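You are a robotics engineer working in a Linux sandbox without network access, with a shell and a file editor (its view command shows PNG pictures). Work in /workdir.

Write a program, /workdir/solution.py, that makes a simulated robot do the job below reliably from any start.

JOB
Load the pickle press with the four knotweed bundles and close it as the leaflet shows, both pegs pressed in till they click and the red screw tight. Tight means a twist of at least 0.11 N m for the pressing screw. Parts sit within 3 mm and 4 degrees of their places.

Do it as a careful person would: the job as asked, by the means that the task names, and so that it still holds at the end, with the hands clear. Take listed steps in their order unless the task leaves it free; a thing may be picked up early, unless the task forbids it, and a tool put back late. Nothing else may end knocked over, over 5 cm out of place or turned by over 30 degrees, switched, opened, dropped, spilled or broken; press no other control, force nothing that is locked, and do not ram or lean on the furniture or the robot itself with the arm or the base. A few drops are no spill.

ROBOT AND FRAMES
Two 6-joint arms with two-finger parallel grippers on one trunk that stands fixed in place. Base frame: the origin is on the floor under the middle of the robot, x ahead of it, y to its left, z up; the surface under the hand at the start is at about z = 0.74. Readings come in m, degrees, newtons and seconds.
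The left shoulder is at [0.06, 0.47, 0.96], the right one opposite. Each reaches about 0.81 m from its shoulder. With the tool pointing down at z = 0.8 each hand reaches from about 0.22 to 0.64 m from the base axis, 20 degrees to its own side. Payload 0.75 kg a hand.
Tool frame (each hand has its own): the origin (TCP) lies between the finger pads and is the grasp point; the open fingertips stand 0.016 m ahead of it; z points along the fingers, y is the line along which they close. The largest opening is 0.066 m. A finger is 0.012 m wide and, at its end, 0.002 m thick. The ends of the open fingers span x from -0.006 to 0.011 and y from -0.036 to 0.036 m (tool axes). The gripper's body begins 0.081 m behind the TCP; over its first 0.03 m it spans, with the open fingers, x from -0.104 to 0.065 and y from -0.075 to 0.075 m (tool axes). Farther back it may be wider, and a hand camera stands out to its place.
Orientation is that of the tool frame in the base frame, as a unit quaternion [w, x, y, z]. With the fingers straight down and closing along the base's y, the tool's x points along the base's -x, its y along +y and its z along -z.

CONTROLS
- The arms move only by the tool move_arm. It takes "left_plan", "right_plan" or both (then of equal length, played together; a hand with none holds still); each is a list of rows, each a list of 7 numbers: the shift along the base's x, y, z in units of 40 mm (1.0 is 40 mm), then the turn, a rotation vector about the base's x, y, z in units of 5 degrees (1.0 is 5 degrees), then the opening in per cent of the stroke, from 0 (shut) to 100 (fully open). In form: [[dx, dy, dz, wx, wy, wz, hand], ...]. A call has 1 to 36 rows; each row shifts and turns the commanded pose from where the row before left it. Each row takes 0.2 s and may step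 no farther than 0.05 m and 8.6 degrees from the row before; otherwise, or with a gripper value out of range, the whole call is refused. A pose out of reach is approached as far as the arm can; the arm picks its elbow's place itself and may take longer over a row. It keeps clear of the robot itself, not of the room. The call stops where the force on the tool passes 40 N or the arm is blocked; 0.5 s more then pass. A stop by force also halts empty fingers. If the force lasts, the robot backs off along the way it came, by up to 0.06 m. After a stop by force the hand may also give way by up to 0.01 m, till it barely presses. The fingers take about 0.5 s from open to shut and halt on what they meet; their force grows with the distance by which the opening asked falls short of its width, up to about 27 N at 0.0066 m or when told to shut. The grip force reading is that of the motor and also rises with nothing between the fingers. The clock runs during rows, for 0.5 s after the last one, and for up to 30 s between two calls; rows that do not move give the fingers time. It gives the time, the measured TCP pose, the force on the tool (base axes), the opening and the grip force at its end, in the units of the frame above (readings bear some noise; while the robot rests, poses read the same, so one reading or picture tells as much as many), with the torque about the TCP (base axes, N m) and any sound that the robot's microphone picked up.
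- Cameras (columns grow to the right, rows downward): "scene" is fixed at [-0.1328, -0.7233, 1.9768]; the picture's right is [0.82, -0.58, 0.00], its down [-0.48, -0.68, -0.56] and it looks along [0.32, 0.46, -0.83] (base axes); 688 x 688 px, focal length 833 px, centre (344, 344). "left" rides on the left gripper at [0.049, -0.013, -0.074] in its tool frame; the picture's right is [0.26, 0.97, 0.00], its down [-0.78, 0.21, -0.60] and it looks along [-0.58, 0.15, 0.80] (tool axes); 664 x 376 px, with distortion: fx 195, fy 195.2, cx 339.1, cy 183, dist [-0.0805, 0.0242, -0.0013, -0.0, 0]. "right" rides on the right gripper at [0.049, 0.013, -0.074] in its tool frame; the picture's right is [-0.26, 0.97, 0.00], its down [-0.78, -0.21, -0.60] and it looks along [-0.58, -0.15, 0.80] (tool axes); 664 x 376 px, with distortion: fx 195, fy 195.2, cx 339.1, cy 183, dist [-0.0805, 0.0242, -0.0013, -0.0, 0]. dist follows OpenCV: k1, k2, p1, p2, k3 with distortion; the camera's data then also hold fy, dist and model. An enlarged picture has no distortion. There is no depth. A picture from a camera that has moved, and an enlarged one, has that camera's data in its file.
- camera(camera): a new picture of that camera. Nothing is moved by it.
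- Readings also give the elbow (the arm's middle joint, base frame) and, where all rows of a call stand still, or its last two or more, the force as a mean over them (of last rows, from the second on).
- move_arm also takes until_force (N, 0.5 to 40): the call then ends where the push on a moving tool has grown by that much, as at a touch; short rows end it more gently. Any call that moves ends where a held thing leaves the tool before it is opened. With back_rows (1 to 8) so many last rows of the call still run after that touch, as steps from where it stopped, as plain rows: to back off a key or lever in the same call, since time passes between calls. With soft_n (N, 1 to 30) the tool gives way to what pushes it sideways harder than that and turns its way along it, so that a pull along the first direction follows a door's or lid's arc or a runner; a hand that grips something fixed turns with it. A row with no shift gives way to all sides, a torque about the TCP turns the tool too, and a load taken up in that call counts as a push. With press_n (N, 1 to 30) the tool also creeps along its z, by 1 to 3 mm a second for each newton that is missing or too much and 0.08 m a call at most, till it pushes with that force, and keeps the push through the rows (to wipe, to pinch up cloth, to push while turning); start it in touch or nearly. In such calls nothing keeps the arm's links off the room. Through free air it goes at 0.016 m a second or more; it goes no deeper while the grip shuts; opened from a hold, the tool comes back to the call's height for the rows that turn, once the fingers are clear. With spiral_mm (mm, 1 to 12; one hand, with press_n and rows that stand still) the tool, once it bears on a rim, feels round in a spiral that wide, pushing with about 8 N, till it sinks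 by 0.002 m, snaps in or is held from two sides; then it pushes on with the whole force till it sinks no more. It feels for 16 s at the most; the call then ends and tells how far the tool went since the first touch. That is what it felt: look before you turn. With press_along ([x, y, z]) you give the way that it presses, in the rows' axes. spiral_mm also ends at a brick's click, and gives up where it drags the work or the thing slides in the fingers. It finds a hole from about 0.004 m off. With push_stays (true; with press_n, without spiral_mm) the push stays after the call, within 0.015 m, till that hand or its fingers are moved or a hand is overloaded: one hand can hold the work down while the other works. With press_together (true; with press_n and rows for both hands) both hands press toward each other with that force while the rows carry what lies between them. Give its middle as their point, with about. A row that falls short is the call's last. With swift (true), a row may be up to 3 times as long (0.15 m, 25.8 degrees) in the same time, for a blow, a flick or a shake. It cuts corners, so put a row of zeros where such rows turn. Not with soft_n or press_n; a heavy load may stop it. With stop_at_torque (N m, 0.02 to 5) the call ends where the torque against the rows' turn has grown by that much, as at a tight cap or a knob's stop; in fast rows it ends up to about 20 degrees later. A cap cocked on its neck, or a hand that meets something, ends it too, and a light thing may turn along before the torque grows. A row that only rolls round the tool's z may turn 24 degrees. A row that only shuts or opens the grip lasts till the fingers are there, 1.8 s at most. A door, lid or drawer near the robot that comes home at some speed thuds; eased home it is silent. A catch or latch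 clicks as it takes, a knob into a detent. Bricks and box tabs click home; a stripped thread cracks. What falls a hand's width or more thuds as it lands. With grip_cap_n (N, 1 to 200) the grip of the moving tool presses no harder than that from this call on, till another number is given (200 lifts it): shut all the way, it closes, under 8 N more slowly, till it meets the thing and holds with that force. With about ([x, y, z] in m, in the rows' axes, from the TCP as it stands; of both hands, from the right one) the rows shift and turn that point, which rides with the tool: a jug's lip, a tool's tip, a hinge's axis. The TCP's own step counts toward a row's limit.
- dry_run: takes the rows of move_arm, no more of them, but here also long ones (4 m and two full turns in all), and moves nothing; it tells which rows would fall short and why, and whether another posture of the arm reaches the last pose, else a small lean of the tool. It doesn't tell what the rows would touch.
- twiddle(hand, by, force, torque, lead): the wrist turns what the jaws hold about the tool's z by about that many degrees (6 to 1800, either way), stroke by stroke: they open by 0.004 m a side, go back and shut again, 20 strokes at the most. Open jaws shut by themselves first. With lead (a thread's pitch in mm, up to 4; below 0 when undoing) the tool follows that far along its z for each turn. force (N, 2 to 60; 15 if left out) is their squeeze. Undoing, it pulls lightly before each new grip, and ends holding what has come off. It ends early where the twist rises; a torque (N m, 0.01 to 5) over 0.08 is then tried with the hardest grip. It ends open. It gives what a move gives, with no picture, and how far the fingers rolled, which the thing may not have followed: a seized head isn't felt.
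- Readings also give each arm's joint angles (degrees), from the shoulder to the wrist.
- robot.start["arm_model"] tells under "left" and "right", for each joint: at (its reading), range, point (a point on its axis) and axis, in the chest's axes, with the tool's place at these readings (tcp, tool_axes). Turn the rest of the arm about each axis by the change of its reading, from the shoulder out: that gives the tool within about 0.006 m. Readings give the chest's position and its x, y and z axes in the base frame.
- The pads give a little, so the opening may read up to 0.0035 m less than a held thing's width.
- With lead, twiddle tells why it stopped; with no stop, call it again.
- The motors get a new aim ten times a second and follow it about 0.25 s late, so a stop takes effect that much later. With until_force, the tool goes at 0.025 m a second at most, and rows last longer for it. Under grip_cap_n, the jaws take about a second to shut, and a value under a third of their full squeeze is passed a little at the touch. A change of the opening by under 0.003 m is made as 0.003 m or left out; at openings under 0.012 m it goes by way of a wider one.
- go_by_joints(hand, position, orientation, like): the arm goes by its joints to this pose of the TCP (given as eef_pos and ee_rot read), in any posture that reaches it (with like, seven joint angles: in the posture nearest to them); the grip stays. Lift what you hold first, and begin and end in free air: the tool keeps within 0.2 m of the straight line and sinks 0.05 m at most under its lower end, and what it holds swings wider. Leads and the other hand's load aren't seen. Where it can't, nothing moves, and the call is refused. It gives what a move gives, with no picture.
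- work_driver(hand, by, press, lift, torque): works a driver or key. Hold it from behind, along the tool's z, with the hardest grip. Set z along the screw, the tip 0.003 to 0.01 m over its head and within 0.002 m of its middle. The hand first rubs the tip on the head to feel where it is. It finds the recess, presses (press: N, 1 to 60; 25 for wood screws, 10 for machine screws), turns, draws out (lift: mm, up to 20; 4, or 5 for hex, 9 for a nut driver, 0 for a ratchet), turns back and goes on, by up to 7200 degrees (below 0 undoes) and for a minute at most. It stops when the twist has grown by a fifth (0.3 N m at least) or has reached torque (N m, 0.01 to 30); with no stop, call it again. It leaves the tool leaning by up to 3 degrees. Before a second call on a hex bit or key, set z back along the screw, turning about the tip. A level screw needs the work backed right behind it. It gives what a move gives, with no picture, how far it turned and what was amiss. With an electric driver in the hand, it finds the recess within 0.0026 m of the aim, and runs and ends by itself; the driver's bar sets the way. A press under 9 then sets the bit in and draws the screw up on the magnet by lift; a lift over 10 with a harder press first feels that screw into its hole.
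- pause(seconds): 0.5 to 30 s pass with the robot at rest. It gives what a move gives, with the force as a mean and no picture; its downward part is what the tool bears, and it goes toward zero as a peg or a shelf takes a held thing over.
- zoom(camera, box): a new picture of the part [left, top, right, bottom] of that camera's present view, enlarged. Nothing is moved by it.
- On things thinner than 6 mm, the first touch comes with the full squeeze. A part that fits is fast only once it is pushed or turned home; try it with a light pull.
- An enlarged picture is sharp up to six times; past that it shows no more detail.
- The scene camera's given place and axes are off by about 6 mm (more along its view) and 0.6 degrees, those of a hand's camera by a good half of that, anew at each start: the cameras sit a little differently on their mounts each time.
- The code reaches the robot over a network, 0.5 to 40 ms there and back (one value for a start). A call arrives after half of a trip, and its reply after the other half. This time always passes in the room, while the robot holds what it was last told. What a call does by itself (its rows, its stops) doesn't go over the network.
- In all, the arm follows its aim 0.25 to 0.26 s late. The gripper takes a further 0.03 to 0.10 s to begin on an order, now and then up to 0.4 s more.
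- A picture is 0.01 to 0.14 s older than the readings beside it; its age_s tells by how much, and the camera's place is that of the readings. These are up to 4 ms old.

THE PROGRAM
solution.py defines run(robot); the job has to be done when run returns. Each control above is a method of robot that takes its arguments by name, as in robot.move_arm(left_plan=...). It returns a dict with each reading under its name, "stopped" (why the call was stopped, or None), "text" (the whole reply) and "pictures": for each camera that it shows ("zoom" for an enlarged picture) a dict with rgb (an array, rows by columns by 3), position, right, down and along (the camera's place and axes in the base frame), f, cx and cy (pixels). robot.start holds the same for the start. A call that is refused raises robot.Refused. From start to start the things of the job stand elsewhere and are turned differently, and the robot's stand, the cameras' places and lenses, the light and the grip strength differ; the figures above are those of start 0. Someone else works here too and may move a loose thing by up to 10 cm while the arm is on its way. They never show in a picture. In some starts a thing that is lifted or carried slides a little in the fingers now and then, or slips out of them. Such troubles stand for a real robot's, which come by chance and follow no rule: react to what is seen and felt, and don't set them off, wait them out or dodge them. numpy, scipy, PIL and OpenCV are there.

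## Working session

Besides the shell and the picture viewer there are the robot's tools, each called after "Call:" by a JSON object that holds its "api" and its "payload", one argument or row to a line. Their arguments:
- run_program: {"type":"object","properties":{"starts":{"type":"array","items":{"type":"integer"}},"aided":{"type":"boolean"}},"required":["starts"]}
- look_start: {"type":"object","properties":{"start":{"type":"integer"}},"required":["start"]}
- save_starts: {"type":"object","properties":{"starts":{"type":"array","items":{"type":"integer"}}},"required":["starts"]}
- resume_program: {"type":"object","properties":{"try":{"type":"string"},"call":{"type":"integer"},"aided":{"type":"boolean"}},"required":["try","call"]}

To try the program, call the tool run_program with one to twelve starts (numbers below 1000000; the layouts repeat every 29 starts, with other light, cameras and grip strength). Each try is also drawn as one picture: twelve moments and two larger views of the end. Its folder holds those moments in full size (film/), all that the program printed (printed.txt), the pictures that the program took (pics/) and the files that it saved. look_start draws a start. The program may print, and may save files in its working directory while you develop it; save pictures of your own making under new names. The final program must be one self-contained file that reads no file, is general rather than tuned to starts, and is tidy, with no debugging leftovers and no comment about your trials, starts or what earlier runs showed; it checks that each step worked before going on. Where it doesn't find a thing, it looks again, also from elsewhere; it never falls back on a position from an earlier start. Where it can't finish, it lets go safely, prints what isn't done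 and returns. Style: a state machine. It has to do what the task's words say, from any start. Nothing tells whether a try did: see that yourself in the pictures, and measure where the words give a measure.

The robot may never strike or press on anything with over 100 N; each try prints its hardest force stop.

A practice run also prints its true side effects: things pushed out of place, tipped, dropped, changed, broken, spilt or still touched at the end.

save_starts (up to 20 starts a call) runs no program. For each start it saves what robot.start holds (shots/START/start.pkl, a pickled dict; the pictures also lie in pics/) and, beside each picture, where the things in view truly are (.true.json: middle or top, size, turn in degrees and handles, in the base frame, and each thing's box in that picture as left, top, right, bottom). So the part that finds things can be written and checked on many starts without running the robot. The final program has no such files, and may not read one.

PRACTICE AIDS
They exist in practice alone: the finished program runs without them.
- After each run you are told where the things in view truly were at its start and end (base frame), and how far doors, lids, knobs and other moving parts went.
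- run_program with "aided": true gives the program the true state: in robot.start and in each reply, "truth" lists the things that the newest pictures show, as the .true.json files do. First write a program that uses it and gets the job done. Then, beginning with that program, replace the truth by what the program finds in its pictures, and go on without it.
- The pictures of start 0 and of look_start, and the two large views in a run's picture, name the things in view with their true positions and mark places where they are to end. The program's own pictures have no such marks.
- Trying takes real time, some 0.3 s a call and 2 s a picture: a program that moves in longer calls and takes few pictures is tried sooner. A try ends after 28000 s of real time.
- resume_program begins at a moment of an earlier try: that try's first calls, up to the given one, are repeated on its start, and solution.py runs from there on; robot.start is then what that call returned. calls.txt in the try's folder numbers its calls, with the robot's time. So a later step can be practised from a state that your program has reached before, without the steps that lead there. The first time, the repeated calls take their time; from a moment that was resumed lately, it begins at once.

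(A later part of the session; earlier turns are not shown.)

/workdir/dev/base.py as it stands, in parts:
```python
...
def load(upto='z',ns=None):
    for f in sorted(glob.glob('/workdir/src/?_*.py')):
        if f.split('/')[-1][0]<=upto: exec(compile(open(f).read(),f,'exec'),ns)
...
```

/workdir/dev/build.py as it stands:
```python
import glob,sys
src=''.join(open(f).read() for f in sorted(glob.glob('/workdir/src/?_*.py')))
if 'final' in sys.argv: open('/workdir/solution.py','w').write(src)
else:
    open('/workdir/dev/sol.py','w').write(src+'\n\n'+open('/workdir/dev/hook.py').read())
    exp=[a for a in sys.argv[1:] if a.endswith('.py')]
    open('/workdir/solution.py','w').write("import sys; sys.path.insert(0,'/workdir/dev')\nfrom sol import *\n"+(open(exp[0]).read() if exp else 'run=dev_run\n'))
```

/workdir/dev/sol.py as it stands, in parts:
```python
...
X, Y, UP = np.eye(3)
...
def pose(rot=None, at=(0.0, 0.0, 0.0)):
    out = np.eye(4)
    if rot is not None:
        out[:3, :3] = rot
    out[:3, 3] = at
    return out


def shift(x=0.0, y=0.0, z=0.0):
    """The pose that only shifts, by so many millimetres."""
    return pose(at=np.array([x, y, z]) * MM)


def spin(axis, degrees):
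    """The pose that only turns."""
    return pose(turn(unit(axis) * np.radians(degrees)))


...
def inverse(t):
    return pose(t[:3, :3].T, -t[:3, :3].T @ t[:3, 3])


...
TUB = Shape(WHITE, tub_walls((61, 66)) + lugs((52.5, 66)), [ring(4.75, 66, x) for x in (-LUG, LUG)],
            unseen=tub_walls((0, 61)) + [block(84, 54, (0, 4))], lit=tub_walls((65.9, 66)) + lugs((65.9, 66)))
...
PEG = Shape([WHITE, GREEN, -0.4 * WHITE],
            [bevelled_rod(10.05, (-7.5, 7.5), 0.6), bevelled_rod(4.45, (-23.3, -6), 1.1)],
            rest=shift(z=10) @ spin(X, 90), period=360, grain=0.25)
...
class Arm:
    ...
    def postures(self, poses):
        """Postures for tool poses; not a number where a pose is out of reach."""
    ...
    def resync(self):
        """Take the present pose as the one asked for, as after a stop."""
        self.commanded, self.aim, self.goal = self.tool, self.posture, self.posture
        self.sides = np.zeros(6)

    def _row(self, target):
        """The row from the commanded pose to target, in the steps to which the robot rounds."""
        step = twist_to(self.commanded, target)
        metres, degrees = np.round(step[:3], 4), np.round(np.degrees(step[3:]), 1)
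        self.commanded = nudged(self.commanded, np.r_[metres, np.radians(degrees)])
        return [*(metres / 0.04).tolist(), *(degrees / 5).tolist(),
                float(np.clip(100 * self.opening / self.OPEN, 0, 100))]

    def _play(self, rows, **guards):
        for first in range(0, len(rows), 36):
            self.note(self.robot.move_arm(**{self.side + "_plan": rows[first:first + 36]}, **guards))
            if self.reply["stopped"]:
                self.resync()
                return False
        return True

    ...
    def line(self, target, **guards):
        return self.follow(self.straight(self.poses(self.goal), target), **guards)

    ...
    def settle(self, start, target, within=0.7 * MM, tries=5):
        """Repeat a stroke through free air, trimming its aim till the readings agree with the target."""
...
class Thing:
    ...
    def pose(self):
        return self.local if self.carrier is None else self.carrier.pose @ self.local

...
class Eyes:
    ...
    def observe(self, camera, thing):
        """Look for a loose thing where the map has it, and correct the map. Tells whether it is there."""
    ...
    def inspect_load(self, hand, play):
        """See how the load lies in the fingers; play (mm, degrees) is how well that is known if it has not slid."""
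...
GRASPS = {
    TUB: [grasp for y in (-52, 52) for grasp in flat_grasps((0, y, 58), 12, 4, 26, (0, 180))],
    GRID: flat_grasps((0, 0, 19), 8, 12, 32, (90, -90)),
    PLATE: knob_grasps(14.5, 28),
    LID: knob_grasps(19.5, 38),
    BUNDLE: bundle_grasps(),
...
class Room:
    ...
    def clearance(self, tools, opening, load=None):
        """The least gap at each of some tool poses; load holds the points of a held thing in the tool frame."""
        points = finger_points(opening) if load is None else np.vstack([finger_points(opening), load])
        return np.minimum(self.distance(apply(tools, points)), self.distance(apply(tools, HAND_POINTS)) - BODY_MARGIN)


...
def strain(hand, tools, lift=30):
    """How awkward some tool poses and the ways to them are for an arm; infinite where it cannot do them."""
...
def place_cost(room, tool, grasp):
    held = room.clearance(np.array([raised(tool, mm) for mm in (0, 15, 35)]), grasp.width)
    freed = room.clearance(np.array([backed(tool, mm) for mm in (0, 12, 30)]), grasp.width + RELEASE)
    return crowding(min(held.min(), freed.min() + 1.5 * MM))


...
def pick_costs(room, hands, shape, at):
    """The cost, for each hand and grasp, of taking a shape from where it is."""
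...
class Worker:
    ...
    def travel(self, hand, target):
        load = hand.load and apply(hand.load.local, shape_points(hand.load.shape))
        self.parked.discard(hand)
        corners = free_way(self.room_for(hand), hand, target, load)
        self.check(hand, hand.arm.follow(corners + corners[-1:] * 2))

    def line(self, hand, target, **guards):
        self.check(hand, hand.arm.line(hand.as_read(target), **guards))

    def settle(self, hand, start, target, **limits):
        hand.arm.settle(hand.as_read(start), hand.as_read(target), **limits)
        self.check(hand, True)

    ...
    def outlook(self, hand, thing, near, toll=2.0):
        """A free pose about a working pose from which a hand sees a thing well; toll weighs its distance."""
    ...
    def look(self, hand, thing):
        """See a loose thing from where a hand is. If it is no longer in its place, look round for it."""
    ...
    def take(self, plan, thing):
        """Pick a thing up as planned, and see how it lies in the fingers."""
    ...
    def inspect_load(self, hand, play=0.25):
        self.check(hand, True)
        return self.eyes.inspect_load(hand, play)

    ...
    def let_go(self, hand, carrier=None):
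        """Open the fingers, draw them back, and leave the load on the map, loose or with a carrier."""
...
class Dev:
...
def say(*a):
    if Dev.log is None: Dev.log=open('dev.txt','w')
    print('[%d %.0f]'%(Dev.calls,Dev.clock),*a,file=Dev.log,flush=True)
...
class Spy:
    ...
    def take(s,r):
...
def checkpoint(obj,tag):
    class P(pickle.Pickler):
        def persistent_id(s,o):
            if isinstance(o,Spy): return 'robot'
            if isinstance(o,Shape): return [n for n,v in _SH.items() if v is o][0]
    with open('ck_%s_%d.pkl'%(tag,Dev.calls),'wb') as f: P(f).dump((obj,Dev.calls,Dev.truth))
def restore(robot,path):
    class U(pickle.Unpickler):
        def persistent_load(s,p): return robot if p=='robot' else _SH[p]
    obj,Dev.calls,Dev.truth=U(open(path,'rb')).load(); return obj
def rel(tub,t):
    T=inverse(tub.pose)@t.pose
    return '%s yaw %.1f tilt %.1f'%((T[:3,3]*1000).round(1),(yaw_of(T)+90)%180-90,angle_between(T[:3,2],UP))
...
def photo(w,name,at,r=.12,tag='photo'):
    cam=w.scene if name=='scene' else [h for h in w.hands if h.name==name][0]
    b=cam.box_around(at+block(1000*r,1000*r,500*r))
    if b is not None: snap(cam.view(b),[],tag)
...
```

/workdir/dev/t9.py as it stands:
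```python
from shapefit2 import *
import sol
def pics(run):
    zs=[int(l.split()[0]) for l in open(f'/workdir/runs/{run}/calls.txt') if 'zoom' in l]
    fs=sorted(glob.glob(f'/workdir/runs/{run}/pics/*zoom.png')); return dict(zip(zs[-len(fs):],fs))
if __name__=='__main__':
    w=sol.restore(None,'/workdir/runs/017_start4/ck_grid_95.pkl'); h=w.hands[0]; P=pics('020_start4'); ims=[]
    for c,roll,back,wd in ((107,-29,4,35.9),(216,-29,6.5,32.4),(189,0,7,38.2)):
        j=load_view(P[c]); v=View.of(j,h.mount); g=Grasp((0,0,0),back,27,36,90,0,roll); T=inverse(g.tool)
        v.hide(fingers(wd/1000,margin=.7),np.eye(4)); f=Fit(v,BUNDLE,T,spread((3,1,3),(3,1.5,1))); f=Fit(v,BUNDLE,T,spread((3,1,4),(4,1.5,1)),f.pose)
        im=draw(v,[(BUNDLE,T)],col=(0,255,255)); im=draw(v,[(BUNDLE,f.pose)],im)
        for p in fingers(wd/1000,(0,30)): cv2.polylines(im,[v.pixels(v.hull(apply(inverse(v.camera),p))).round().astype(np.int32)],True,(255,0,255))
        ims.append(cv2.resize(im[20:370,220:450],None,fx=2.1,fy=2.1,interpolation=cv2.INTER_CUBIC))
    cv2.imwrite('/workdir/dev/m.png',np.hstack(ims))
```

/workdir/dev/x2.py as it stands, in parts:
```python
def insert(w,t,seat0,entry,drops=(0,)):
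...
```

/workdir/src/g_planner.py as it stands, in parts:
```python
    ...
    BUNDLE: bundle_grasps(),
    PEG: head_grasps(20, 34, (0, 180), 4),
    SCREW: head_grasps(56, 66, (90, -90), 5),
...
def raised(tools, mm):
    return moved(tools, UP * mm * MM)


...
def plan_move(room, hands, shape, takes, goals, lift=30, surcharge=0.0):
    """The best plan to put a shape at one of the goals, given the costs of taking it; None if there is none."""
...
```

```bash
cd /workdir; for i in 1 2 5; do echo "--- x$i"; cat dev/x$i.py; done; cat dev/mont.py; ls runs
```

```text
--- x1
def run(robot):
    robot=Spy(robot); T=all_things(); w=Worker(robot,T); N={t.name:t for t in T}
    for h in w.hands: h.calibrate()
    print(w.find(T)); checkpoint(w,'found')
    tub=N['tub']; room=w.room(tub)
    y=(N['bboard'].pose[1,3]+N['pboard'].pose[1,3])/2; x=N['bboard'].pose[0,3]-.03
    goals=np.array([moved(spin(UP,a),[x,y,TABLE]) for a in(20,200)])
    p=plan_move(room,w.hands,TUB,pick_costs(room,w.hands,TUB,tub.pose),goals)
    w.take(p,tub); h=p.hand; w.inspect_load(h); photo(w,'scene',tub.pose[:3,3])
    tgt=p.goal@inverse(tub.local); w.travel(h,raised(tgt,25)); w.inspect_load(h); tgt=p.goal@inverse(tub.local)
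    say(w.lower(h,tgt,[12,4,0,-3])); w.let_go(h)
    w.travel(h,w.outlook(h,tub,h.pose)); w.look(h,tub); checkpoint(w,'tub')
    g=N['grid']; room=w.room(g); seats=np.array([shift(z=1)@spin(UP,a) for a in(0,180)])
    p=plan_move(room,w.hands,GRID,pick_costs(room,w.hands,GRID,g.pose),tub.pose@seats,75); h=p.hand; seat=inverse(tub.pose)@p.goal
    w.take(p,g); w.inspect_load(h)
    tgt=lambda mm=0: raised(tub.pose@seat@inverse(g.local),mm)
    w.travel(h,w.outlook(h,tub,tgt(76))); w.inspect_load(h); w.look(h,tub)
    w.travel(h,tgt(84)); w.settle(h,tgt(84),tgt(70),tries=2); w.inspect_load(h); say(w.eyes.observe(h,tub))
    w.settle(h,tgt(82),tgt(68)); w.stroke(h,tgt(72),tgt(56))
    say(w.lower(h,tgt(),[44,32,20,10,4,0,-3])); w.let_go(h,tub)
    w.travel(h,w.outlook(h,tub,h.pose)); w.look(h,tub); w.eyes.inspect(h,g,(2,2,2),(1,1,2),tub.pose); say(g.local[:3,3]*1000,yaw_of(g.local)); checkpoint(w,'grid')
--- x2
def insert(w,t,seat0,entry,drops=(0,)):
    tub=w.N['tub']; room=w.room(t)
    seats=np.array([shift(z=d)@seat0@spin(UP,a) for d in drops for a in (0,180)])
    sur=np.array([g.cost for g in GRASPS[t.shape]])+np.repeat(drops,2)[:,None]*.12
    p=plan_move(room,w.hands,t.shape,pick_costs(room,w.hands,t.shape,t.pose),tub.pose@seats,entry+20,sur)
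    if p is None: say('NO PLAN',t.name); return False
    h=p.hand; seat=inverse(tub.pose)@p.goal; drop=(seat[2,3]-seat0[2,3])*1000; entry-=drop; say('drop %.0f'%drop,inverse(p.grasp.tool)[:3,3].round(3))
    w.take(p,t); w.inspect_load(h,.7)
    tgt=lambda mm=0: raised(tub.pose@seat@inverse(t.local),mm)
    w.travel(h,w.outlook(h,tub,tgt(entry+12))); w.inspect_load(h); w.look(h,tub)
    w.travel(h,tgt(entry+20)); w.settle(h,tgt(entry+20),tgt(entry+6),tries=1); say(w.eyes.observe(h,tub))
    w.settle(h,tgt(entry+20),tgt(entry+6))
    say(w.lower(h,tgt(),[x for x in (40,20,10,4) if x<entry]+([0] if drop>0 else [0,-3,-6]),2.5)); say('held',rel(tub,t)); photo(w,h.name,t.pose[:3,3],.1); photo(w,'scene',t.pose[:3,3],.1)
    w.let_go(h,tub); t.local[2,3]=seat0[2,3]
    w.travel(h,w.outlook(h,t,h.pose)); say(w.eyes.observe(h,tub))
    w.eyes.inspect(h,t,((2,2,.7),(1,1,2)),((3,3,3),(3,3,4)),tub.pose); say('PLACED',t.name,rel(tub,t))
    return True
def run(robot):
    robot=Spy(robot); w=restore(robot,'/workdir/runs/017_start4/ck_grid_95.pkl'); w.N=N={t.name:t for t in w.things}; N['grid'].local[2,3]=.004
    left=[N['bundle%d'%i] for i in (3,1,0,2)]
    for x in (60.5,-60.5,23,-23):
        for t in left:
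            if insert(w,t,shift(x,0,21.7),60,(3,6,9,14)): left.remove(t); break
    h=w.hands[0]; tub=N['tub']; w.travel(h,w.outlook(h,tub,raised(h.pose,30))); w.eyes.observe(h,tub)
    for t in w.things:
        if t.carrier is tub: w.eyes.inspect(h,t,((2,2,.7),(1,1,2)),((3,3,3),(3,3,4)),tub.pose); say('FINAL',t.name,rel(tub,t))
    checkpoint(w,'bundles')
    insert(w,N['plate'],shift(z=35.4),31); checkpoint(w,'plate')
--- x5
def short(r): return [l[:330] for l in r['text'].split('\n') if not l.startswith(('left','right','chest','clock'))]
def feel(w,h,force,radius):
    a=h.arm; a._play([a._row(a.commanded)]*2,press_n=force,spiral_mm=radius,press_along=list(-h.local[2,:3])); a.resync()
    say('FEEL',short(a.reply),'F',a.force)
def true(*shapes): say('TRUE',[(x['centre'],x['yaw'],x['tilt']) for s in shapes for x in Dev.truth[s]])
def run(robot):
    robot=Spy(robot); w=restore(robot,'/workdir/runs/021_start4/ck_plate_274.pkl'); N=w.N; w.eyes.cameras=[w.scene,*w.hands]
    t=lid=N['lid']; tub=N['tub']; room=w.room(t); entry=6
    seats=np.array([shift(z=60.6)@spin(UP,a) for a in (0,180)])
    p=plan_move(room,w.hands,t.shape,pick_costs(room,w.hands,t.shape,t.pose),tub.pose@seats,entry+30,np.array([g.cost for g in GRASPS[t.shape]]))
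    h=p.hand; seat=inverse(tub.pose)@p.goal; o=w.other(h)
    at=t.pose
    for _ in range(3):
        try: w.take(p,t); break
        except Setback as e:
            say('SETBACK',e); w.map.enter(t,at,spread((8,8,1),(1,1,8))); w.line(h,raised(h.pose,30))
    w.inspect_load(h,.7)
    errs=[(0,0,0),(0,0,0),(0,0,0)]
    w.watch(o,apply(tub.pose,UP*.07))
    for ex,ey,ea in errs:
        w.map.loosen(tub,spread((2,2,0),(0,0,1))); w.look(o,tub)
        E=shift(ex,ey)@spin(UP,ea)
        def P(z): return tub.pose@seat@E@shift(z=z)@inverse(t.local)
        w.travel(h,P(36)); w.inspect_load(h); w.eyes.observe(o,t)
        w.settle(h,P(30),P(16),within=MM,tries=2); w.inspect_load(h); w.eyes.observe(o,t); w.settle(h,P(30),P(16),within=MM,tries=3)
        w.line(h,P(5)); say('held',rel(tub,t))
        for _ in range(3):
            feel(w,h,8,4); w.inspect_load(h); say('held',rel(tub,t)); true(LID,TUB)
            top=apply(inverse(tub.pose)@t.pose,block(79,49,(0,0)))[:,2].max()*1000-60.6; say('top %.1f'%top)
            if top<2.7: break
        if not ex and top<2.7: break
        w.line(h,raised(h.pose,35)); w.travel(h,moved(h.pose,.13*unit((h.arm.shoulder-h.pose[:3,3])*[1,1,0])))
    w.let_go(h,tub); lid.local=seat
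    w.map.loosen(tub,spread((6,6,0),(0,0,3))); w.look(o,lid); checkpoint(w,"lid")
    for t,x in ((N['peg0'],96),(N['peg0'],-96)):
        seats=np.array([shift(x,0,60.5+11+7.5+6)@spin(UP,a) for a in range(0,360,15)])
        room=w.room(t)
        p=plan_move(room,w.hands,PEG,pick_costs(room,w.hands,PEG,t.pose),tub.pose@seats,30,np.array([g.cost for g in GRASPS[PEG]]))
        if p is None: say('NO PLAN',t.name,t.pose[:3,:].round(2)); continue
        h=p.hand; seat=shift(z=-6)@inverse(tub.pose)@p.goal
        w.take(p,t); w.inspect_load(h,.7)
        tgt=lambda mm=0: raised(tub.pose@seat@inverse(t.local),mm)
        w.travel(h,w.outlook(h,lid,tgt(45))); w.inspect_load(h); w.look(h,lid)
        w.travel(h,tgt(36)); w.settle(h,tgt(36),tgt(23),tries=2); w.inspect_load(h); w.eyes.observe(h,lid)
        w.settle(h,tgt(34),tgt(20))
        for z in (15,11,7,3,0):
            w.line(h,tgt(z)); say('held',rel(tub,t))
        photo(w,h.name,t.pose[:3,3],.03); photo(w,'scene',t.pose[:3,3],.06); true(PEG,TUB)
        feel(w,h,8,3); w.inspect_load(h); say('held',rel(tub,t)); true(PEG,TUB)
        w.let_go(h,tub); photo(w,'scene',t.pose[:3,3],.06); true(PEG,TUB)
        checkpoint(w,'pegheld')
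        return
import sys, cv2, numpy as np
def mont(files, cols, scale=1.0, out='/workdir/dev/m.png', labels=None):
    ims=[]
    for i,f in enumerate(files):
        im=cv2.imread(f) if isinstance(f,str) else f.copy()
        if scale!=1: im=cv2.resize(im,None,fx=scale,fy=scale,interpolation=cv2.INTER_AREA if scale<1 else cv2.INTER_CUBIC)
        if labels: cv2.putText(im,str(labels[i]),(4,16),cv2.FONT_HERSHEY_SIMPLEX,0.55,(0,255,255),2)
        ims.append(im)
    h=max(i.shape[0] for i in ims); w=max(i.shape[1] for i in ims)
    rows=(len(ims)+cols-1)//cols
    M=np.zeros((rows*h,cols*w,3),np.uint8)
    for i,im in enumerate(ims):
        r,c=divmod(i,cols); M[r*h:r*h+im.shape[0],c*w:c*w+im.shape[1]]=im
    cv2.imwrite(out,M)
if __name__=='__main__':
    import os
    fs=sys.argv[3:]
    mont(fs,int(sys.argv[1]),float(sys.argv[2]),labels=[os.path.basename(f)[:-4] for f in fs])
003_start8
004_start8
005_start8
006_start29
007_start11
008_start11
009_start15
009_start18
009_start4
010_start14
011_start4
012_start4
013_start4
014_start4
015_start4
016_start1
017_start4
018_start4
019_start4
020_start4
021_start4
022_start4
023_start4
024_start4
025_start4
026_start4
027_start4
028_start4
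029_start4
030_start4
031_start4
```

```bash
cd /workdir; sed -i 's/w.map.loosen(tub,spread((2,2,0),(0,0,1))); w.look(o,tub)/w.map.loosen(tub,spread((8,8,0),(0,0,4))); w.look(o,tub)/' dev/x5.py; python3 dev/build.py dev/x5.py; cat runs/031_start4/dev.txt | tail -30 | cut -c1-260
```

```text
[292 425] inhand True [-0.  -0.   1.4 -0.  -0.1 -0.2]
[293 425]  measure left lid span 16/4 match 0.87 shown 0.91 surp 1.8 [ 2.8 -1.9  0.6  1.   1.7  0.8] err [-0.7 -1.1 -1.8] yaw -0.0
[295 429] settle right lag [-0.2  0.7 -1.8] trim [-0.4  1.2  1.3  1.6 -2.3 -1.2]
[296 429] inhand True [-0.1 -0.   1.5 -0.  -0.  -0.3]
[297 429]  measure left lid span 6/2 match 0.93 shown 0.92 surp 0.7 [ 0.6 -0.1 -0.4 -0.1  0.  -0.1] err [-1.2  0.3 -1.1] yaw 0.0
[300 436] settle right lag [-0.7 -0.  -1.8] trim [-0.3  1.2  1.4  1.6 -2.2 -1.3]
[301 438] line right [360.1  48.6 838.6] lag [-1.5 -0.6 -4.4] F [1.  0.6 7.3] w 37.1
[301 438] held [ 1.8  0.3 70. ] yaw -0.4 tilt 0.6
[302 454] KEY the right tool went since the first touch [0.0052, -0.0006, -0.0029]
[302 454] FEEL ['the right tool went since the first touch: [0.0052, -0.0006, -0.0029]'] F [ 4.2  4.3 10.6]
[303 454] inhand True [ 1.7 -0.1  7.4  4.4 -2.9 -9.3]
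[303 454] held [10.1  2.2 62.5] yaw 5.3 tilt 1.7
[303 454] TRUE [([0.369, 0.055, 0.819], -157.0, 3), ([0.361, 0.049, 0.773], -159.0, 0)]
[303 454] top 4.4
[304 471] FEEL ['the right tool went since the first touch: [-0.0006, -0.0017, -0.0021]'] F [ 4.5 14.1  7.8]
[305 471] inhand True [ -0.7  -0.3   1.3   5.8   1.4 -13.5]
[305 471] held [ 6.3 -2.  65.7] yaw 6.2 tilt 3.8
[305 471] TRUE [([0.369, 0.053, 0.818], -155.0, 3), ([0.36, 0.047, 0.773], -158.0, 0)]
[305 471] top 10.9
[306 488] FEEL ['the right tool went since the first touch: [-0.0023, -0.0033, -0.0009]'] F [-7.  -7.2 10.9]
[307 488] inhand True [ -0.5  -0.2   0.    5.4   2.2 -13.8]
[307 488] held [ 2.6 -4.8 65.6] yaw 9.2 tilt 3.9
[307 488] TRUE [([0.366, 0.049, 0.819], -152.0, 3), ([0.36, 0.043, 0.773], -155.0, 0)]
[307 488] top 10.8
[308 490] line right [368.   34.3 846.5] lag [-6.1 10.  21.3] F [ 1.4  2.4 -4.2] w 36.3
[309 493] travel right [ 0.3  -0.08  0.85] q [ 56.  57.  97.   5.  32. 154.] bias [ 1.1 -5.3  1.1  1.9  3.5 -3. ]
[310 493]  measure left tub span 8/3 match 0.80 shown 1.00 surp 7.2 [-2.6 -9.9  1.2  0.   0.5  5.4] err [-2.8  2.9  0.2] yaw -0.6
[315 493] cands [0.31 0.3 ] t 70
[316 493]  measure left tub span 18/4 match 0.87 shown 1.00 surp 0.4 [ 2.1  0.  -0.7 -0.1 -0.2 -0.4] err [-2.2  1.6 -0.7] yaw 0.1
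[316 493] confirm tub True [0.36 0.04 0.74]
```

Call:
{"api": "resume_program", "payload": {
  "try": "021_start4",
  "call": 274,
  "aided": true
}}

```text
start 4: the program ran to its end; ended at 456 s after 32 calls; force stops 0; side effects: none; picture: runs/032_start4/film.png
truly, at the start (base frame, m): pickle press tub middle [0.409, 0.067, 0.773], turned -143.0 degrees; drain grid middle [0.391, 0.267, 0.761], turned 0.0 degrees; knotweed bundle middle [0.306, 0.415, 0.762], turned 11.0 degrees; knotweed bundle middle [0.364, 0.394, 0.762], turned -2.0 degrees; knotweed bundle middle [0.418, 0.39, 0.762], turned 1.0 degrees; knotweed bundle middle [0.507, 0.439, 0.761], turned 131.0 degrees; pressing plate middle [0.368, -0.116, 0.758], turned 2.0 degrees; pickle press lid middle [0.387, -0.248, 0.761], turned 3.0 degrees; locking peg middle [0.348, -0.361, 0.758], turned -87.0 degrees; locking peg middle [0.539, -0.077, 0.75], turned -104.0 degrees; pressing screw middle [0.337, -0.459, 0.753], turned 33.0 degrees; pickle press board middle [0.386, -0.232, 0.754], turned -87.0 degrees; knotweed bundle board middle [0.391, 0.329, 0.744], turned -90.0 degrees; pickle press leaflet middle [0.679, 0.041, 0.873], turned -89.0 degrees
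truly, at the end (base frame, m): pickle press tub middle [0.362, 0.053, 0.773], turned -161.0 degrees; drain grid middle [0.36, 0.054, 0.757], turned -161.0 degrees; knotweed bundle middle [0.381, 0.06, 0.762], turned 19.0 degrees; knotweed bundle middle [0.305, 0.03, 0.762], turned 20.0 degrees; knotweed bundle middle [0.418, 0.07, 0.762], turned -158.0 degrees; knotweed bundle middle [0.34, 0.047, 0.762], turned -161.0 degrees; pressing plate middle [0.363, 0.055, 0.786], turned 19.0 degrees; pickle press lid middle [0.361, 0.052, 0.813], turned -161.0 degrees; locking peg middle [0.346, -0.361, 0.758], turned -177.0 degrees; locking peg middle [0.539, -0.077, 0.75], turned -104.0 degrees; pressing screw middle [0.337, -0.459, 0.753], turned 33.0 degrees; knotweed bundle board middle [0.391, 0.329, 0.744], turned -90.0 degrees; pickle press board middle [0.386, -0.232, 0.754], turned -87.0 degrees; pickle press leaflet middle [0.679, 0.041, 0.873], turned -89.0 degrees
```

```bash
cd /workdir; cat runs/032_start4/dev.txt | tail -22 | cut -c1-260
```

```text
[296 429] inhand True [-0.4  0.   1.2 -0.2 -0.1 -0.4]
[297 429]  measure left lid span 6/2 match 0.93 shown 0.92 surp 0.6 [ 0.5 -0.1 -0.3 -0.   0.1 -0.1] err [-2.3  0.3 -1.7] yaw -0.3
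[300 436] settle right lag [-0.2 -0.5 -1.6] trim [-0.4  1.2  1.2  1.6 -2.1 -1.2]
[301 437] line right [357.7  48.9 834.5] lag [-0.1 -0.2 -0.5] F [0.7 0.2 2.4] w 37.4
[301 437] held [ 0.2  0.1 66.1] yaw 0.0 tilt 0.1
[302 453] STOP stopped in row 2 (right hand): it sank and bears again, or is held from two sides; the commanded pose is now the measured one
[302 453] KEY the right tool went since the first touch [-0.0003, -0.0051, -0.0071]
[302 453] KEY stopped in row 2 (right hand) it sank and bears again, or is held from two sides; the commanded pose is now the measured one
[302 453] FEEL ['the right tool went since the first touch: [-0.0003, -0.0051, -0.0071]', 'stopped in row 2 (right hand): it sank and bears again, or is held from two sides; the commanded pose is now the measured one'] F [-0.6 -2.5 -1.6]
[303 453] inhand True [-0.2  0.1 -1.2  0.3  1.   0. ]
[303 453] held [-0.7 -2.4 60.1] yaw 0.6 tilt 2.1
[303 453] TRUE [([0.361, 0.052, 0.814], -161.0, 1), ([0.362, 0.053, 0.773], -161.0, 0)]
[303 453] top 1.4
[304 454] grip right 42.0 -> 42.1 0.1
[305 456] line right [358.1  35.3 872.4] lag [-2.5 -3.3 -3.7] F [ 5.2  7.5 -1.5] w 42.1
[306 456]  measure left lid span 19/9 match 0.96 shown 0.97 surp 1.3 [ 0.9 -2.3 -1.2  0.5 -0.1  0.2] err [-1.5 -0.1 -1.1] yaw 0.0
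[306 456] NO PLAN peg0 [[-1.    0.   -0.07  0.35]
 [-0.07 -0.09  0.99 -0.36]
 [-0.    1.    0.09  0.76]]
[306 456] NO PLAN peg0 [[-1.    0.   -0.07  0.35]
 [-0.07 -0.09  0.99 -0.36]
 [-0.    1.    0.09  0.76]]
```

```bash
cd /workdir; ls runs/032_start4/*.pkl; cat dev/t13.py | head -12; cat > dev/t15.py <<'E'
import sys; sys.path.insert(0,'/workdir/dev')
from sol import *
w=restore(None,'/workdir/runs/032_start4/ck_lid_306.pkl'); N=w.N; t=N['peg0']; tub=N['tub']
room=w.room(t)
c=pick_costs(room,w.hands,PEG,t.pose)
for i,g in enumerate(GRASPS[PEG]):
    tool=t.pose@g.tool
    print(g.yaw,g.lean,c[:,i],tool[:3,2].round(2),w.hands[1].arm.postures(tool).round(),'clear %.1f'%(1000*room.clearance(tool[None],g.opening)[0]))
for x in (96,-96):
  for a in range(0,360,30):
    g=[g for g in GRASPS[PEG] if g.lean==-54][0]
    tool=tub.pose@shift(x,0,85)@spin(UP,a)@g.tool
    print(x,a,tool[:3,2].round(2),[round(float(strain(h,tool)),1) for h in w.hands],place_cost(room,tool,g))
E
python3 dev/t15.py
```

```text
runs/032_start4/ck_lid_306.pkl
from t9 import *
import re
A=Shape(WHITE,TUB.solids,TUB.holes)
tops=tub_walls((65.9,66))+[block((84,108),16,(65.9,66)),block((-108,-84),16,(65.9,66))]
B=Shape(WHITE,tops,TUB.holes)
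C=Shape(WHITE,tub_walls((64,66))+[block((84,108),16,(64,66)),block((-108,-84),16,(64,66))],TUB.holes)
obs=[]
def add(run,calls,at,yaw):
    P=pics(run)
    for c in calls: obs.append((run,c,P[c],moved(spin(UP,yaw),[*at,.74])))
add('026_start4',[290,294,309],(.361,.053),19)
add('027_start4',[291],(.361,.053),19); add('027_start4',[308],(.365,.058),20); add('027_start4',[354],(.368,.063),21)
0 0 [inf inf] [ 0.07 -0.99 -0.09] [  50.   16.   81.  -45.  103. -108.] clear -54.6
0 -48 [inf inf] [-0.7  -0.72 -0.06] [  31.    5.   52.  -18.  128. -106.] clear -58.5
0 -51 [inf inf] [-0.73 -0.68 -0.06] [  30.    5.   51.  -16.  129. -105.] clear -58.9
0 -54 [inf inf] [-0.77 -0.64 -0.05] [  29.    4.   50.  -14.  130. -104.] clear -59.3
0 -57 [inf inf] [-0.8  -0.6  -0.05] [  28.    4.   49.  -12.  131. -103.] clear -59.7
0 -60 [inf inf] [-0.83 -0.56 -0.04] [  27.    3.   48.  -10.  132. -101.] clear -60.1
0 -63 [inf inf] [-0.86 -0.51 -0.04] [  25.    3.   47.   -7.  133. -100.] clear -60.5
0 -66 [inf inf] [-0.88 -0.47 -0.04] [ 24.   3.  47.  -5. 134. -98.] clear -60.9
0 -135 [inf inf] [-0.75  0.65  0.06] [ -3.   8.  69.  43. 116. -74.] clear -72.2
0 -120 [inf inf] [-0.9   0.44  0.04] [  3.   6.  60.  35. 123. -75.] clear -70.0
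0 -105 [inf inf] [-0.98  0.19  0.02] [  9.   3.  52.  26. 130. -78.] clear -67.3
0 -90 [inf inf] [-1.   -0.07 -0.  ] [ 15.   2.  47.  15. 134. -85.] clear -64.4
0 -75 [inf inf] [-0.95 -0.32 -0.02] [ 21.   2.  46.   2. 135. -93.] clear -62.2
0 45 [inf inf] [ 0.75 -0.65 -0.06] [ 63.  21. 112. -76.  86. -85.] clear -58.7
0 60 [inf inf] [ 0.9  -0.44 -0.04] [ 64.  19. 121. -90.  88. -73.] clear -60.8
0 75 [inf inf] [ 0.98 -0.19 -0.02] [  62.   14.  129. -106.   96.  -61.] clear -62.9
0 90 [inf inf] [1.   0.07 0.  ] [  51.    7.  134. -127.  114.  -56.] clear -65.2
0 105 [inf inf] [0.95 0.32 0.02] [  25.    2.  135. -171.  135.  -79.] clear -68.1
0 120 [inf inf] [0.83 0.56 0.04] [  -3.    4.  133.  134.  123. -113.] clear -70.7
0 135 [inf inf] [0.66 0.75 0.06] [ -17.    9.  127.  110.  104. -113.] clear -72.8
180 0 [inf inf] [ 0.07 -0.99 -0.09] [ 49.  16.  80. -46. 104.  72.] clear -54.6
180 -48 [inf inf] [ 0.79 -0.61 -0.06] [ 63.  21. 113. -79.  86.  96.] clear -58.8
180 -51 [inf inf] [ 0.82 -0.57 -0.05] [ 64.  21. 115. -82.  86.  98.] clear -59.2
180 -54 [inf inf] [ 0.85 -0.53 -0.05] [ 64.  20. 117. -85.  87. 101.] clear -59.6
180 -57 [inf inf] [ 0.87 -0.48 -0.05] [ 64.  20. 119. -87.  87. 103.] clear -60.0
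180 -60 [inf inf] [ 0.9  -0.44 -0.04] [ 64.  19. 120. -90.  88. 106.] clear -60.4
180 -63 [inf inf] [ 0.92 -0.39 -0.04] [ 64.  18. 122. -93.  89. 108.] clear -60.8
180 -66 [inf inf] [ 0.94 -0.34 -0.03] [ 64.  18. 124. -96.  90. 110.] clear -61.2
180 -135 [inf inf] [0.66 0.75 0.06] [-17.   8. 128. 110. 105.  66.] clear -72.5
180 -120 [inf inf] [0.83 0.56 0.04] [ -1.   3. 133. 136. 124.  68.] clear -70.4
180 -105 [inf inf] [0.95 0.32 0.02] [  28.    2.  135. -167.  134.  104.] clear -67.7
180 -90 [inf inf] [1.   0.07 0.  ] [  52.    8.  133. -126.  113.  123.] clear -64.7
180 -75 [inf inf] [ 0.98 -0.19 -0.02] [  62.   15.  128. -106.   95.  117.] clear -62.5
180 45 [inf inf] [-0.66 -0.75 -0.06] [ 32.   6.  53. -21. 127.  72.] clear -58.5
180 60 [inf inf] [-0.83 -0.56 -0.04] [ 26.   3.  48. -10. 132.  78.] clear -60.5
180 75 [inf inf] [-0.95 -0.32 -0.02] [ 20.   2.  46.   2. 135.  86.] clear -62.6
180 90 [inf inf] [-1.   -0.07 -0.  ] [ 14.   2.  48.  14. 134.  95.] clear -64.8
180 105 [inf inf] [-0.98  0.19  0.02] [  8.   4.  53.  25. 129. 101.] clear -67.8
180 120 [inf inf] [-0.9   0.44  0.04] [  2.   6.  60.  34. 123. 105.] clear -70.4
180 135 [inf inf] [-0.75  0.65  0.06] [ -4.   9.  70.  42. 116. 106.] clear -72.5
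96 0 [ 0.77  0.26 -0.59] [1.9, 2.9] inf
96 30 [ 0.53  0.61 -0.59] [inf, inf] 0.17496841814421477
96 60 [ 0.15  0.79 -0.59] [inf, 2.4] 0.1254308806222355
96 90 [-0.26  0.76 -0.59] [inf, inf] 0.12543097407555887
96 120 [-0.61  0.53 -0.59] [inf, inf] 0.12543153479696117
96 150 [-0.79  0.15 -0.59] [inf, inf] 2.257624878380504
96 180 [-0.76 -0.26 -0.59] [inf, inf] 0.9791828967418781
96 210 [-0.53 -0.61 -0.59] [4.3, inf] 0.12543116098241444
96 240 [-0.15 -0.79 -0.59] [1.8, inf] 0.12543144134322007
96 270 [ 0.26 -0.76 -0.59] [1.9, inf] 0.12543153479696117
96 300 [ 0.61 -0.53 -0.59] [inf, inf] 0.12543162825077195
96 330 [ 0.79 -0.15 -0.59] [1.7, inf] 0.1749679618791042
-96 0 [ 0.77  0.26 -0.59] [2.0, 1.6] 0.12543144134322007
-96 30 [ 0.53  0.61 -0.59] [inf, 2.3] 0.12543069371579768
-96 60 [ 0.15  0.79 -0.59] [inf, 3.4] 0.12543153479696117
-96 90 [-0.26  0.76 -0.59] [inf, 1.6] 0.12543162825077195
-96 120 [-0.61  0.53 -0.59] [inf, 2.0] 0.12543144134322007
-96 150 [-0.79  0.15 -0.59] [inf, inf] 0.17496809224044296
-96 180 [-0.76 -0.26 -0.59] [3.1, inf] inf
-96 210 [-0.53 -0.61 -0.59] [1.7, inf] 0.1749679618791042
-96 240 [-0.15 -0.79 -0.59] [1.6, inf] 0.1254312544359467
-96 270 [ 0.26 -0.76 -0.59] [4.4, inf] 0.12543097407555887
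-96 300 [ 0.61 -0.53 -0.59] [1.9, inf] 0.12543153479696117
-96 330 [ 0.79 -0.15 -0.59] [1.6, 2.3] 0.12543003954545856
```

```bash
cd /workdir; sed -i 's/PEG: head_grasps(20, 34, (0, 180), 4)/PEG: head_grasps(20, 34, (90, -90), 4)/' src/g_planner.py
cat > dev/x6.py <<'E'
def short(r): return [l[:330] for l in r['text'].split('\n') if not l.startswith(('left','right','chest','clock'))]
def feel(w,h,force,radius):
    a=h.arm; a._play([a._row(a.commanded)]*2,press_n=force,spiral_mm=radius,press_along=list(-h.local[2,:3])); a.resync()
    say('FEEL',short(a.reply),'F',a.force)
def true(*shapes): say('TRUE',[(x['centre'],x['yaw'],x['tilt']) for s in shapes for x in Dev.truth[s]])
def run(robot):
    robot=Spy(robot); w=restore(robot,'/workdir/runs/032_start4/ck_lid_306.pkl'); N=w.N
    lid=N['lid']; tub=N['tub']
    for t,x in ((N['peg0'],-96),):
        seats=np.array([shift(x,0,60.5+11+7.5+6)@spin(UP,a) for a in range(0,360,15)])
        room=w.room(t)
        p=plan_move(room,w.hands,PEG,pick_costs(room,w.hands,PEG,t.pose),tub.pose@seats,30,np.array([g.cost for g in GRASPS[PEG]]))
        if p is None: say('NO PLAN',t.name,t.pose[:3,:].round(2)); continue
        h=p.hand; seat=shift(z=-6)@inverse(tub.pose)@p.goal
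        w.take(p,t); w.inspect_load(h,.7)
        tgt=lambda mm=0: raised(tub.pose@seat@inverse(t.local),mm)
        w.travel(h,w.outlook(h,lid,tgt(45))); w.inspect_load(h); w.look(h,lid)
        w.travel(h,tgt(40)); w.settle(h,tgt(40),tgt(26),tries=2); w.inspect_load(h); w.eyes.observe(h,lid)
        w.settle(h,tgt(38),tgt(24))
        for z in (18,15,11,7,3,0):
            w.line(h,tgt(z)); say('held',rel(tub,t)); photo(w,h.name,t.pose[:3,3],.03)
        photo(w,'scene',t.pose[:3,3],.06); true(PEG,TUB)
        checkpoint(w,'pegheld')
        feel(w,h,8,3); w.inspect_load(h); say('held',rel(tub,t)); true(PEG,TUB)
        w.let_go(h,tub); photo(w,'scene',t.pose[:3,3],.06); true(PEG,TUB)
        checkpoint(w,'pegin')
        return
E
python3 dev/build.py dev/x6.py
```

```text
(no output)
```

Call:
{"api": "resume_program", "payload": {
  "try": "032_start4",
  "call": 306,
  "aided": true
}}

```text
start 4: the program ran to its end; ended at 456 s after 0 calls; force stops 0; side effects: none; picture: runs/033_start4/film.png
truly, at the start (base frame, m): pickle press tub middle [0.409, 0.067, 0.773], turned -143.0 degrees; drain grid middle [0.391, 0.267, 0.761], turned 0.0 degrees; knotweed bundle middle [0.306, 0.415, 0.762], turned 11.0 degrees; knotweed bundle middle [0.364, 0.394, 0.762], turned -2.0 degrees; knotweed bundle middle [0.418, 0.39, 0.762], turned 1.0 degrees; knotweed bundle middle [0.507, 0.439, 0.761], turned 131.0 degrees; pressing plate middle [0.368, -0.116, 0.758], turned 2.0 degrees; pickle press lid middle [0.387, -0.248, 0.761], turned 3.0 degrees; locking peg middle [0.348, -0.361, 0.758], turned -87.0 degrees; locking peg middle [0.539, -0.077, 0.75], turned -104.0 degrees; pressing screw middle [0.337, -0.459, 0.753], turned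 33.0 degrees; pickle press board middle [0.386, -0.232, 0.754], turned -87.0 degrees; knotweed bundle board middle [0.391, 0.329, 0.744], turned -90.0 degrees; pickle press leaflet middle [0.679, 0.041, 0.873], turned -89.0 degrees
truly, at the end (base frame, m): pickle press tub middle [0.362, 0.053, 0.773], turned -161.0 degrees; drain grid middle [0.36, 0.054, 0.757], turned -161.0 degrees; knotweed bundle middle [0.381, 0.06, 0.762], turned 19.0 degrees; knotweed bundle middle [0.305, 0.03, 0.762], turned 20.0 degrees; knotweed bundle middle [0.418, 0.07, 0.762], turned -158.0 degrees; knotweed bundle middle [0.34, 0.047, 0.762], turned -161.0 degrees; pressing plate middle [0.363, 0.055, 0.786], turned 19.0 degrees; pickle press lid middle [0.361, 0.052, 0.813], turned -161.0 degrees; locking peg middle [0.346, -0.361, 0.758], turned -177.0 degrees; locking peg middle [0.539, -0.077, 0.75], turned -104.0 degrees; pressing screw middle [0.337, -0.459, 0.753], turned 33.0 degrees; knotweed bundle board middle [0.391, 0.329, 0.744], turned -90.0 degrees; pickle press board middle [0.386, -0.232, 0.754], turned -87.0 degrees; pickle press leaflet middle [0.679, 0.041, 0.873], turned -89.0 degrees
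```

```bash
cd /workdir; cat runs/033_start4/dev.txt | tail -22 | cut -c1-260; sed -i "s/^for x in (96,-96):/if 0:\n  x=0/" dev/t15.py; python3 dev/t15.py 2>&1 | head -42 | grep -v "clear -[3-9][0-9]"
```

```text
[306 456] NO PLAN peg0 [[-1.    0.   -0.07  0.35]
 [-0.07 -0.09  0.99 -0.36]
 [-0.    1.    0.09  0.76]]
90 -48 [inf inf] [ 0.05 -0.73  0.68] [ 44. -11.  62. -66. 142. 159.] clear -184.2
90 -51 [inf inf] [ 0.05 -0.69  0.72] [ 43. -12.  61. -68. 144. 158.] clear -191.6
90 -54 [inf inf] [ 0.04 -0.65  0.76] [ 42. -14.  61. -70. 147. 158.] clear -198.5
90 -57 [inf inf] [ 0.04 -0.61  0.79] [ 41. -15.  60. -72. 149. 157.] clear -204.9
90 -60 [inf inf] [ 0.04 -0.57  0.82] [ 40. -16.  60. -74. 151. 156.] clear -210.6
90 -63 [inf inf] [ 0.03 -0.53  0.85] [ 39. -17.  60. -77. 154. 155.] clear -215.8
90 -66 [inf inf] [ 0.03 -0.48  0.87] [ 38. -18.  59. -80. 156. 154.] clear -220.3
90 -135 [inf inf] [-0.04  0.64  0.77] [ -4. -13.  77.  82. 140.   0.] clear -208.2
90 -120 [inf inf] [-0.03  0.42  0.91] [  5. -18.  71.  93. 155.   3.] clear -227.4
90 -105 [inf inf] [-0.01  0.17  0.98] [ 15. -22.  65. 118. 169.  17.] clear -234.6
90 -90 [inf inf] [ 0.   -0.09  1.  ] [  25.  -22.   61. -136.  173.  113.] clear -232.8
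90 -75 [inf inf] [ 0.02 -0.34  0.94] [ 33. -20.  59. -90. 163. 149.] clear -229.9
90 45 [inf inf] [ 0.04 -0.64 -0.77] [ 41.  45. 103. -35.  63. 152.] clear -7.3
90 60 [inf inf] [ 0.03 -0.42 -0.91] [ 35.  53. 110. -28.  50. 143.] clear -6.9
90 75 [inf inf] [ 0.01 -0.17 -0.98] [ 27.  58. 116. -15.  37. 126.] clear -6.1
90 90 [inf inf] [-0.    0.09 -1.  ] [ 18.  60. 120.  10.  30.  95.] clear -5.6
90 105 [inf inf] [-0.02  0.34 -0.94] [  7.  59. 121.  40.  32.  59.] clear -5.8
90 120 [inf inf] [-0.04  0.57 -0.82] [ -2.  53. 121.  57.  43.  34.] clear -5.9
90 135 [inf inf] [-0.05  0.76 -0.64] [-10.  45. 118.  64.  56.  20.] clear -14.2
-90 0 [inf inf] [ 0.07 -0.99 -0.09] [ 50.  16.  80. -46. 103. -18.] clear -114.4
-90 -48 [inf inf] [ 0.04 -0.6  -0.8 ] [ 41.  46. 104. -34.  61. -29.] clear -7.3
-90 -51 [inf inf] [ 0.04 -0.56 -0.83] [ 40.  48. 106. -32.  58. -30.] clear -7.3
-90 -54 [inf inf] [ 0.04 -0.51 -0.86] [ 39.  49. 107. -31.  55. -32.] clear -7.2
-90 -57 [inf inf] [ 0.03 -0.47 -0.88] [ 37.  51. 108. -30.  52. -34.] clear -7.1
-90 -60 [inf inf] [ 0.03 -0.42 -0.91] [ 36.  52. 110. -28.  50. -36.] clear -7.0
-90 -63 [inf inf] [ 0.03 -0.37 -0.93] [ 34.  53. 111. -26.  47. -39.] clear -6.8
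-90 -66 [inf inf] [ 0.02 -0.33 -0.95] [ 33.  55. 112. -24.  45. -42.] clear -6.6
-90 -135 [inf inf] [-0.05  0.76 -0.64] [  -9.   46.  118.   64.   56. -159.] clear -6.2
-90 -120 [inf inf] [-0.04  0.57 -0.82] [  -1.   54.  121.   57.   43. -145.] clear -6.2
-90 -105 [inf inf] [-0.02  0.34 -0.94] [   8.   59.  121.   39.   32. -120.] clear -5.6
-90 -90 [inf inf] [-0.    0.09 -1.  ] [ 19.  60. 119.  10.  30. -84.] clear -5.6
-90 -75 [inf inf] [ 0.01 -0.17 -0.98] [ 28.  58. 115. -15.  37. -53.] clear -6.1
-90 45 [inf inf] [ 0.05 -0.76  0.64] [ 44. -10.  62. -64. 140. -20.] clear -204.0
-90 60 [inf inf] [ 0.04 -0.57  0.82] [ 39. -16.  60. -74. 151. -23.] clear -213.6
-90 75 [inf inf] [ 0.02 -0.34  0.94] [ 33. -21.  59. -90. 163. -30.] clear -231.7
-90 90 [inf inf] [ 0.   -0.09  1.  ] [  24.  -22.   61. -134.  174.  -64.] clear -233.2
-90 105 [inf inf] [-0.01  0.17  0.98] [  14.  -21.   65.  116.  169. -164.] clear -233.7
-90 120 [inf inf] [-0.03  0.42  0.91] [   4.  -18.   71.   92.  155. -178.] clear -225.2
-90 135 [inf inf] [-0.04  0.64  0.77] [  -5.  -12.   78.   81.  140. -180.] clear -200.6
```

```bash
cd /workdir; ls runs/017_start4/v 2>/dev/null | head -50; ls runs/015_start4/v runs/016_start1/v | grep -i peg; python3 - <<'E'
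import json,glob,numpy as np
seen=set()
for s in range(29):
    f=sorted(glob.glob(f'/workdir/shots/{s}/pics/*scene*.true.json'))
    d=json.load(open(f[0])); d=d if isinstance(d,list) else d.get('things',d)
    b=[t for t in d if t['name']=='pickle press board'][0]; a=np.radians(b['yaw']); R=np.array([[np.cos(a),-np.sin(a)],[np.sin(a),np.cos(a)]])
    out=[]
    for t in d:
        if t['name'] in('locking peg','pressing screw','pressing plate','pickle press lid'):
            p=R.T@(np.array(t['centre'][:2])-b['centre'][:2])*1000
            out.append('%s(%d,%d,z%d,y%d,t%d)'%(t['name'].split()[-1][:3],p[0],p[1],t['centre'][2]*1000-740,t['yaw'],t['tilt']))
    print(s,b['yaw'],' '.join(out))
E
```

```text
0016_scene_leaflet.jpg
0017_scene_bboard.jpg
0018_scene_pboard.jpg
0019_scene_tub.jpg
0020_scene_lid.jpg
0021_scene_grid.jpg
0022_scene_grid.jpg
0023_scene_plate.jpg
0024_scene_screw.jpg
0025_scene_bundle0.jpg
0026_scene_bundle1.jpg
0027_scene_bundle2.jpg
0028_scene_bundle3.jpg
0029_scene_peg0.jpg
0030_scene_peg0.jpg
0031_scene_peg0.jpg
0032_scene_peg0.jpg
0033_scene_peg0.jpg
0034_scene_peg0.jpg
0035_scene_peg0.jpg
0036_scene_peg0.jpg
0039_left_tub.jpg
0043_left_tub.jpg
0048_left_tub.jpg
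0049_photo.jpg
0051_left_tub.jpg
0059_left_tub.jpg
0063_left_grid.jpg
0067_left_grid.jpg
0072_left_grid.jpg
0074_left_grid.jpg
0075_left_tub.jpg
0079_left_grid.jpg
0080_left_tub.jpg
0094_left_tub.jpg
0095_left_grid.jpg
0031_scene_peg0.jpg
0032_scene_peg1.jpg
0 -89.0 pla(-132,32,z18,y1,t0) lid(15,0,z21,y1,t0) peg(237,9,z10,y-67,t90) peg(162,180,z10,y62,t90) scr(4,279,z13,y145,t90)
1 -90.0 pla(-103,0,z18,y0,t0) lid(16,0,z21,y0,t0) peg(191,212,z10,y127,t90) peg(222,66,z10,y159,t90) scr(148,39,z21,y-88,t90)
2 -84.0 pla(-103,0,z18,y6,t0) lid(16,0,z21,y6,t0) peg(143,-69,z18,y15,t90) peg(277,75,z10,y-67,t90) scr(223,-65,z13,y48,t90)
3 -88.0 pla(-104,0,z18,y2,t0) lid(15,0,z21,y2,t0) peg(113,-165,z10,y142,t90) peg(108,5,z18,y-48,t90) scr(216,112,z13,y112,t90)
4 -87.0 pla(-116,-11,z18,y2,t0) lid(16,0,z21,y3,t0) peg(126,-44,z18,y-87,t90) peg(-146,160,z10,y-104,t90) scr(224,-60,z13,y33,t90)
5 -93.0 pla(-105,-41,z18,y177,t0) lid(16,0,z21,y-3,t0) peg(200,114,z10,y-51,t90) peg(210,-142,z10,y96,t90) scr(132,178,z13,y113,t90)
6 -93.0 pla(-104,0,z18,y-3,t0) lid(16,0,z21,y-3,t0) peg(233,-20,z10,y27,t90) peg(139,43,z18,y66,t90) scr(142,-119,z17,y53,t64)
7 -92.0 pla(-111,-44,z18,y-3,t0) lid(16,0,z21,y-2,t0) peg(173,167,z10,y-17,t90) peg(121,-106,z18,y-105,t90) scr(95,230,z13,y172,t90)
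8 -96.0 pla(-104,0,z18,y-6,t0) lid(16,0,z21,y-6,t0) peg(222,8,z10,y-179,t90) peg(232,-116,z10,y-3,t90) scr(252,132,z13,y135,t90)
9 -90.0 pla(-147,-29,z18,y-134,t0) lid(16,0,z21,y0,t0) peg(102,-156,z10,y23,t90) peg(-12,286,z10,y72,t90) scr(182,38,z11,y-125,t80)
10 -86.0 pla(-104,0,z18,y4,t0) lid(16,0,z21,y4,t0) peg(244,-100,z10,y83,t90) peg(14,219,z10,y-149,t90) scr(181,-19,z13,y82,t90)
11 -94.0 pla(-104,0,z18,y-4,t0) lid(16,0,z21,y-4,t0) peg(248,-160,z10,y-114,t90) peg(269,-85,z10,y73,t90) scr(179,-23,z13,y96,t90)
12 -91.0 pla(-104,0,z18,y-1,t0) lid(15,0,z21,y-1,t0) peg(72,245,z10,y-114,t90) peg(149,-32,z18,y57,t90) scr(228,91,z13,y150,t90)
13 -88.0 pla(-104,0,z18,y2,t0) lid(15,0,z21,y2,t0) peg(26,151,z10,y-61,t90) peg(-128,-100,z18,y116,t90) scr(134,140,z13,y-35,t90)
14 -90.0 pla(-103,1,z18,y0,t0) lid(16,0,z21,y0,t0) peg(-201,-88,z10,y-87,t90) peg(90,252,z10,y-44,t90) scr(204,55,z13,y28,t90)
15 -90.0 pla(-104,0,z18,y0,t0) lid(15,0,z21,y0,t0) peg(-85,144,z10,y-2,t90) peg(-13,153,z10,y-71,t90) scr(230,-72,z13,y-7,t90)
16 -90.0 pla(-103,0,z18,y0,t0) lid(16,0,z21,y0,t0) peg(-216,-143,z10,y-136,t90) peg(180,136,z10,y174,t90) scr(153,-100,z21,y144,t90)
17 -87.0 pla(-104,0,z18,y3,t0) lid(16,0,z21,y3,t0) peg(90,-121,z11,y133,t96) peg(88,-21,z18,y82,t90) scr(232,98,z13,y14,t90)
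18 -91.0 pla(-104,0,z18,y-1,t0) lid(16,0,z21,y-1,t0) peg(-149,114,z18,y-11,t90) peg(155,260,z10,y124,t90) scr(165,-42,z15,y22,t95)
19 -90.0 pla(-104,0,z18,y0,t0) lid(15,0,z21,y0,t0) peg(119,83,z18,y-124,t90) peg(136,0,z18,y118,t90) scr(161,-70,z21,y174,t90)
20 -92.0 pla(-104,0,z18,y-2,t0) lid(16,0,z21,y-2,t0) peg(105,-5,z18,y-112,t90) peg(92,-116,z12,y-179,t98) scr(248,-90,z13,y44,t90)
21 -90.0 pla(-103,0,z18,y0,t0) lid(16,0,z21,y0,t0) peg(103,114,z18,y142,t90) peg(-16,151,z10,y90,t90) scr(224,-27,z13,y175,t90)
22 -90.0 pla(-103,0,z18,y0,t0) lid(16,0,z21,y0,t0) peg(217,162,z10,y121,t90) peg(192,-144,z10,y-75,t90) scr(105,217,z13,y-123,t90)
23 -86.0 pla(-104,0,z18,y4,t0) lid(16,0,z21,y4,t0) peg(-25,170,z10,y48,t90) peg(165,160,z10,y114,t90) scr(138,-48,z21,y10,t90)
24 -91.0 pla(-104,0,z18,y-1,t0) lid(15,0,z21,y-1,t0) peg(173,35,z10,y-65,t90) peg(99,179,z10,y118,t90) scr(188,89,z13,y-163,t90)
25 -90.0 pla(-105,-45,z18,y-1,t0) lid(15,0,z21,y0,t0) peg(197,-91,z10,y168,t90) scr(90,264,z13,y82,t90)
26 -91.0 pla(-104,0,z18,y-1,t0) lid(15,0,z21,y-1,t0) peg(54,176,z10,y54,t90) peg(-41,227,z10,y168,t90) scr(238,39,z13,y-166,t90)
27 -88.0 pla(-104,0,z18,y2,t0) lid(16,0,z21,y2,t0) peg(240,108,z10,y-23,t90) peg(-22,293,z10,y-125,t90) scr(238,-57,z13,y119,t90)
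28 -90.0 pla(221,63,z15,y41,t3) lid(16,0,z21,y0,t0) peg(-228,100,z10,y-78,t90) peg(70,161,z10,y-31,t90) scr(217,-141,z13,y51,t90)ls: cannot access 'runs/015_start4/v': No such file or directory
```

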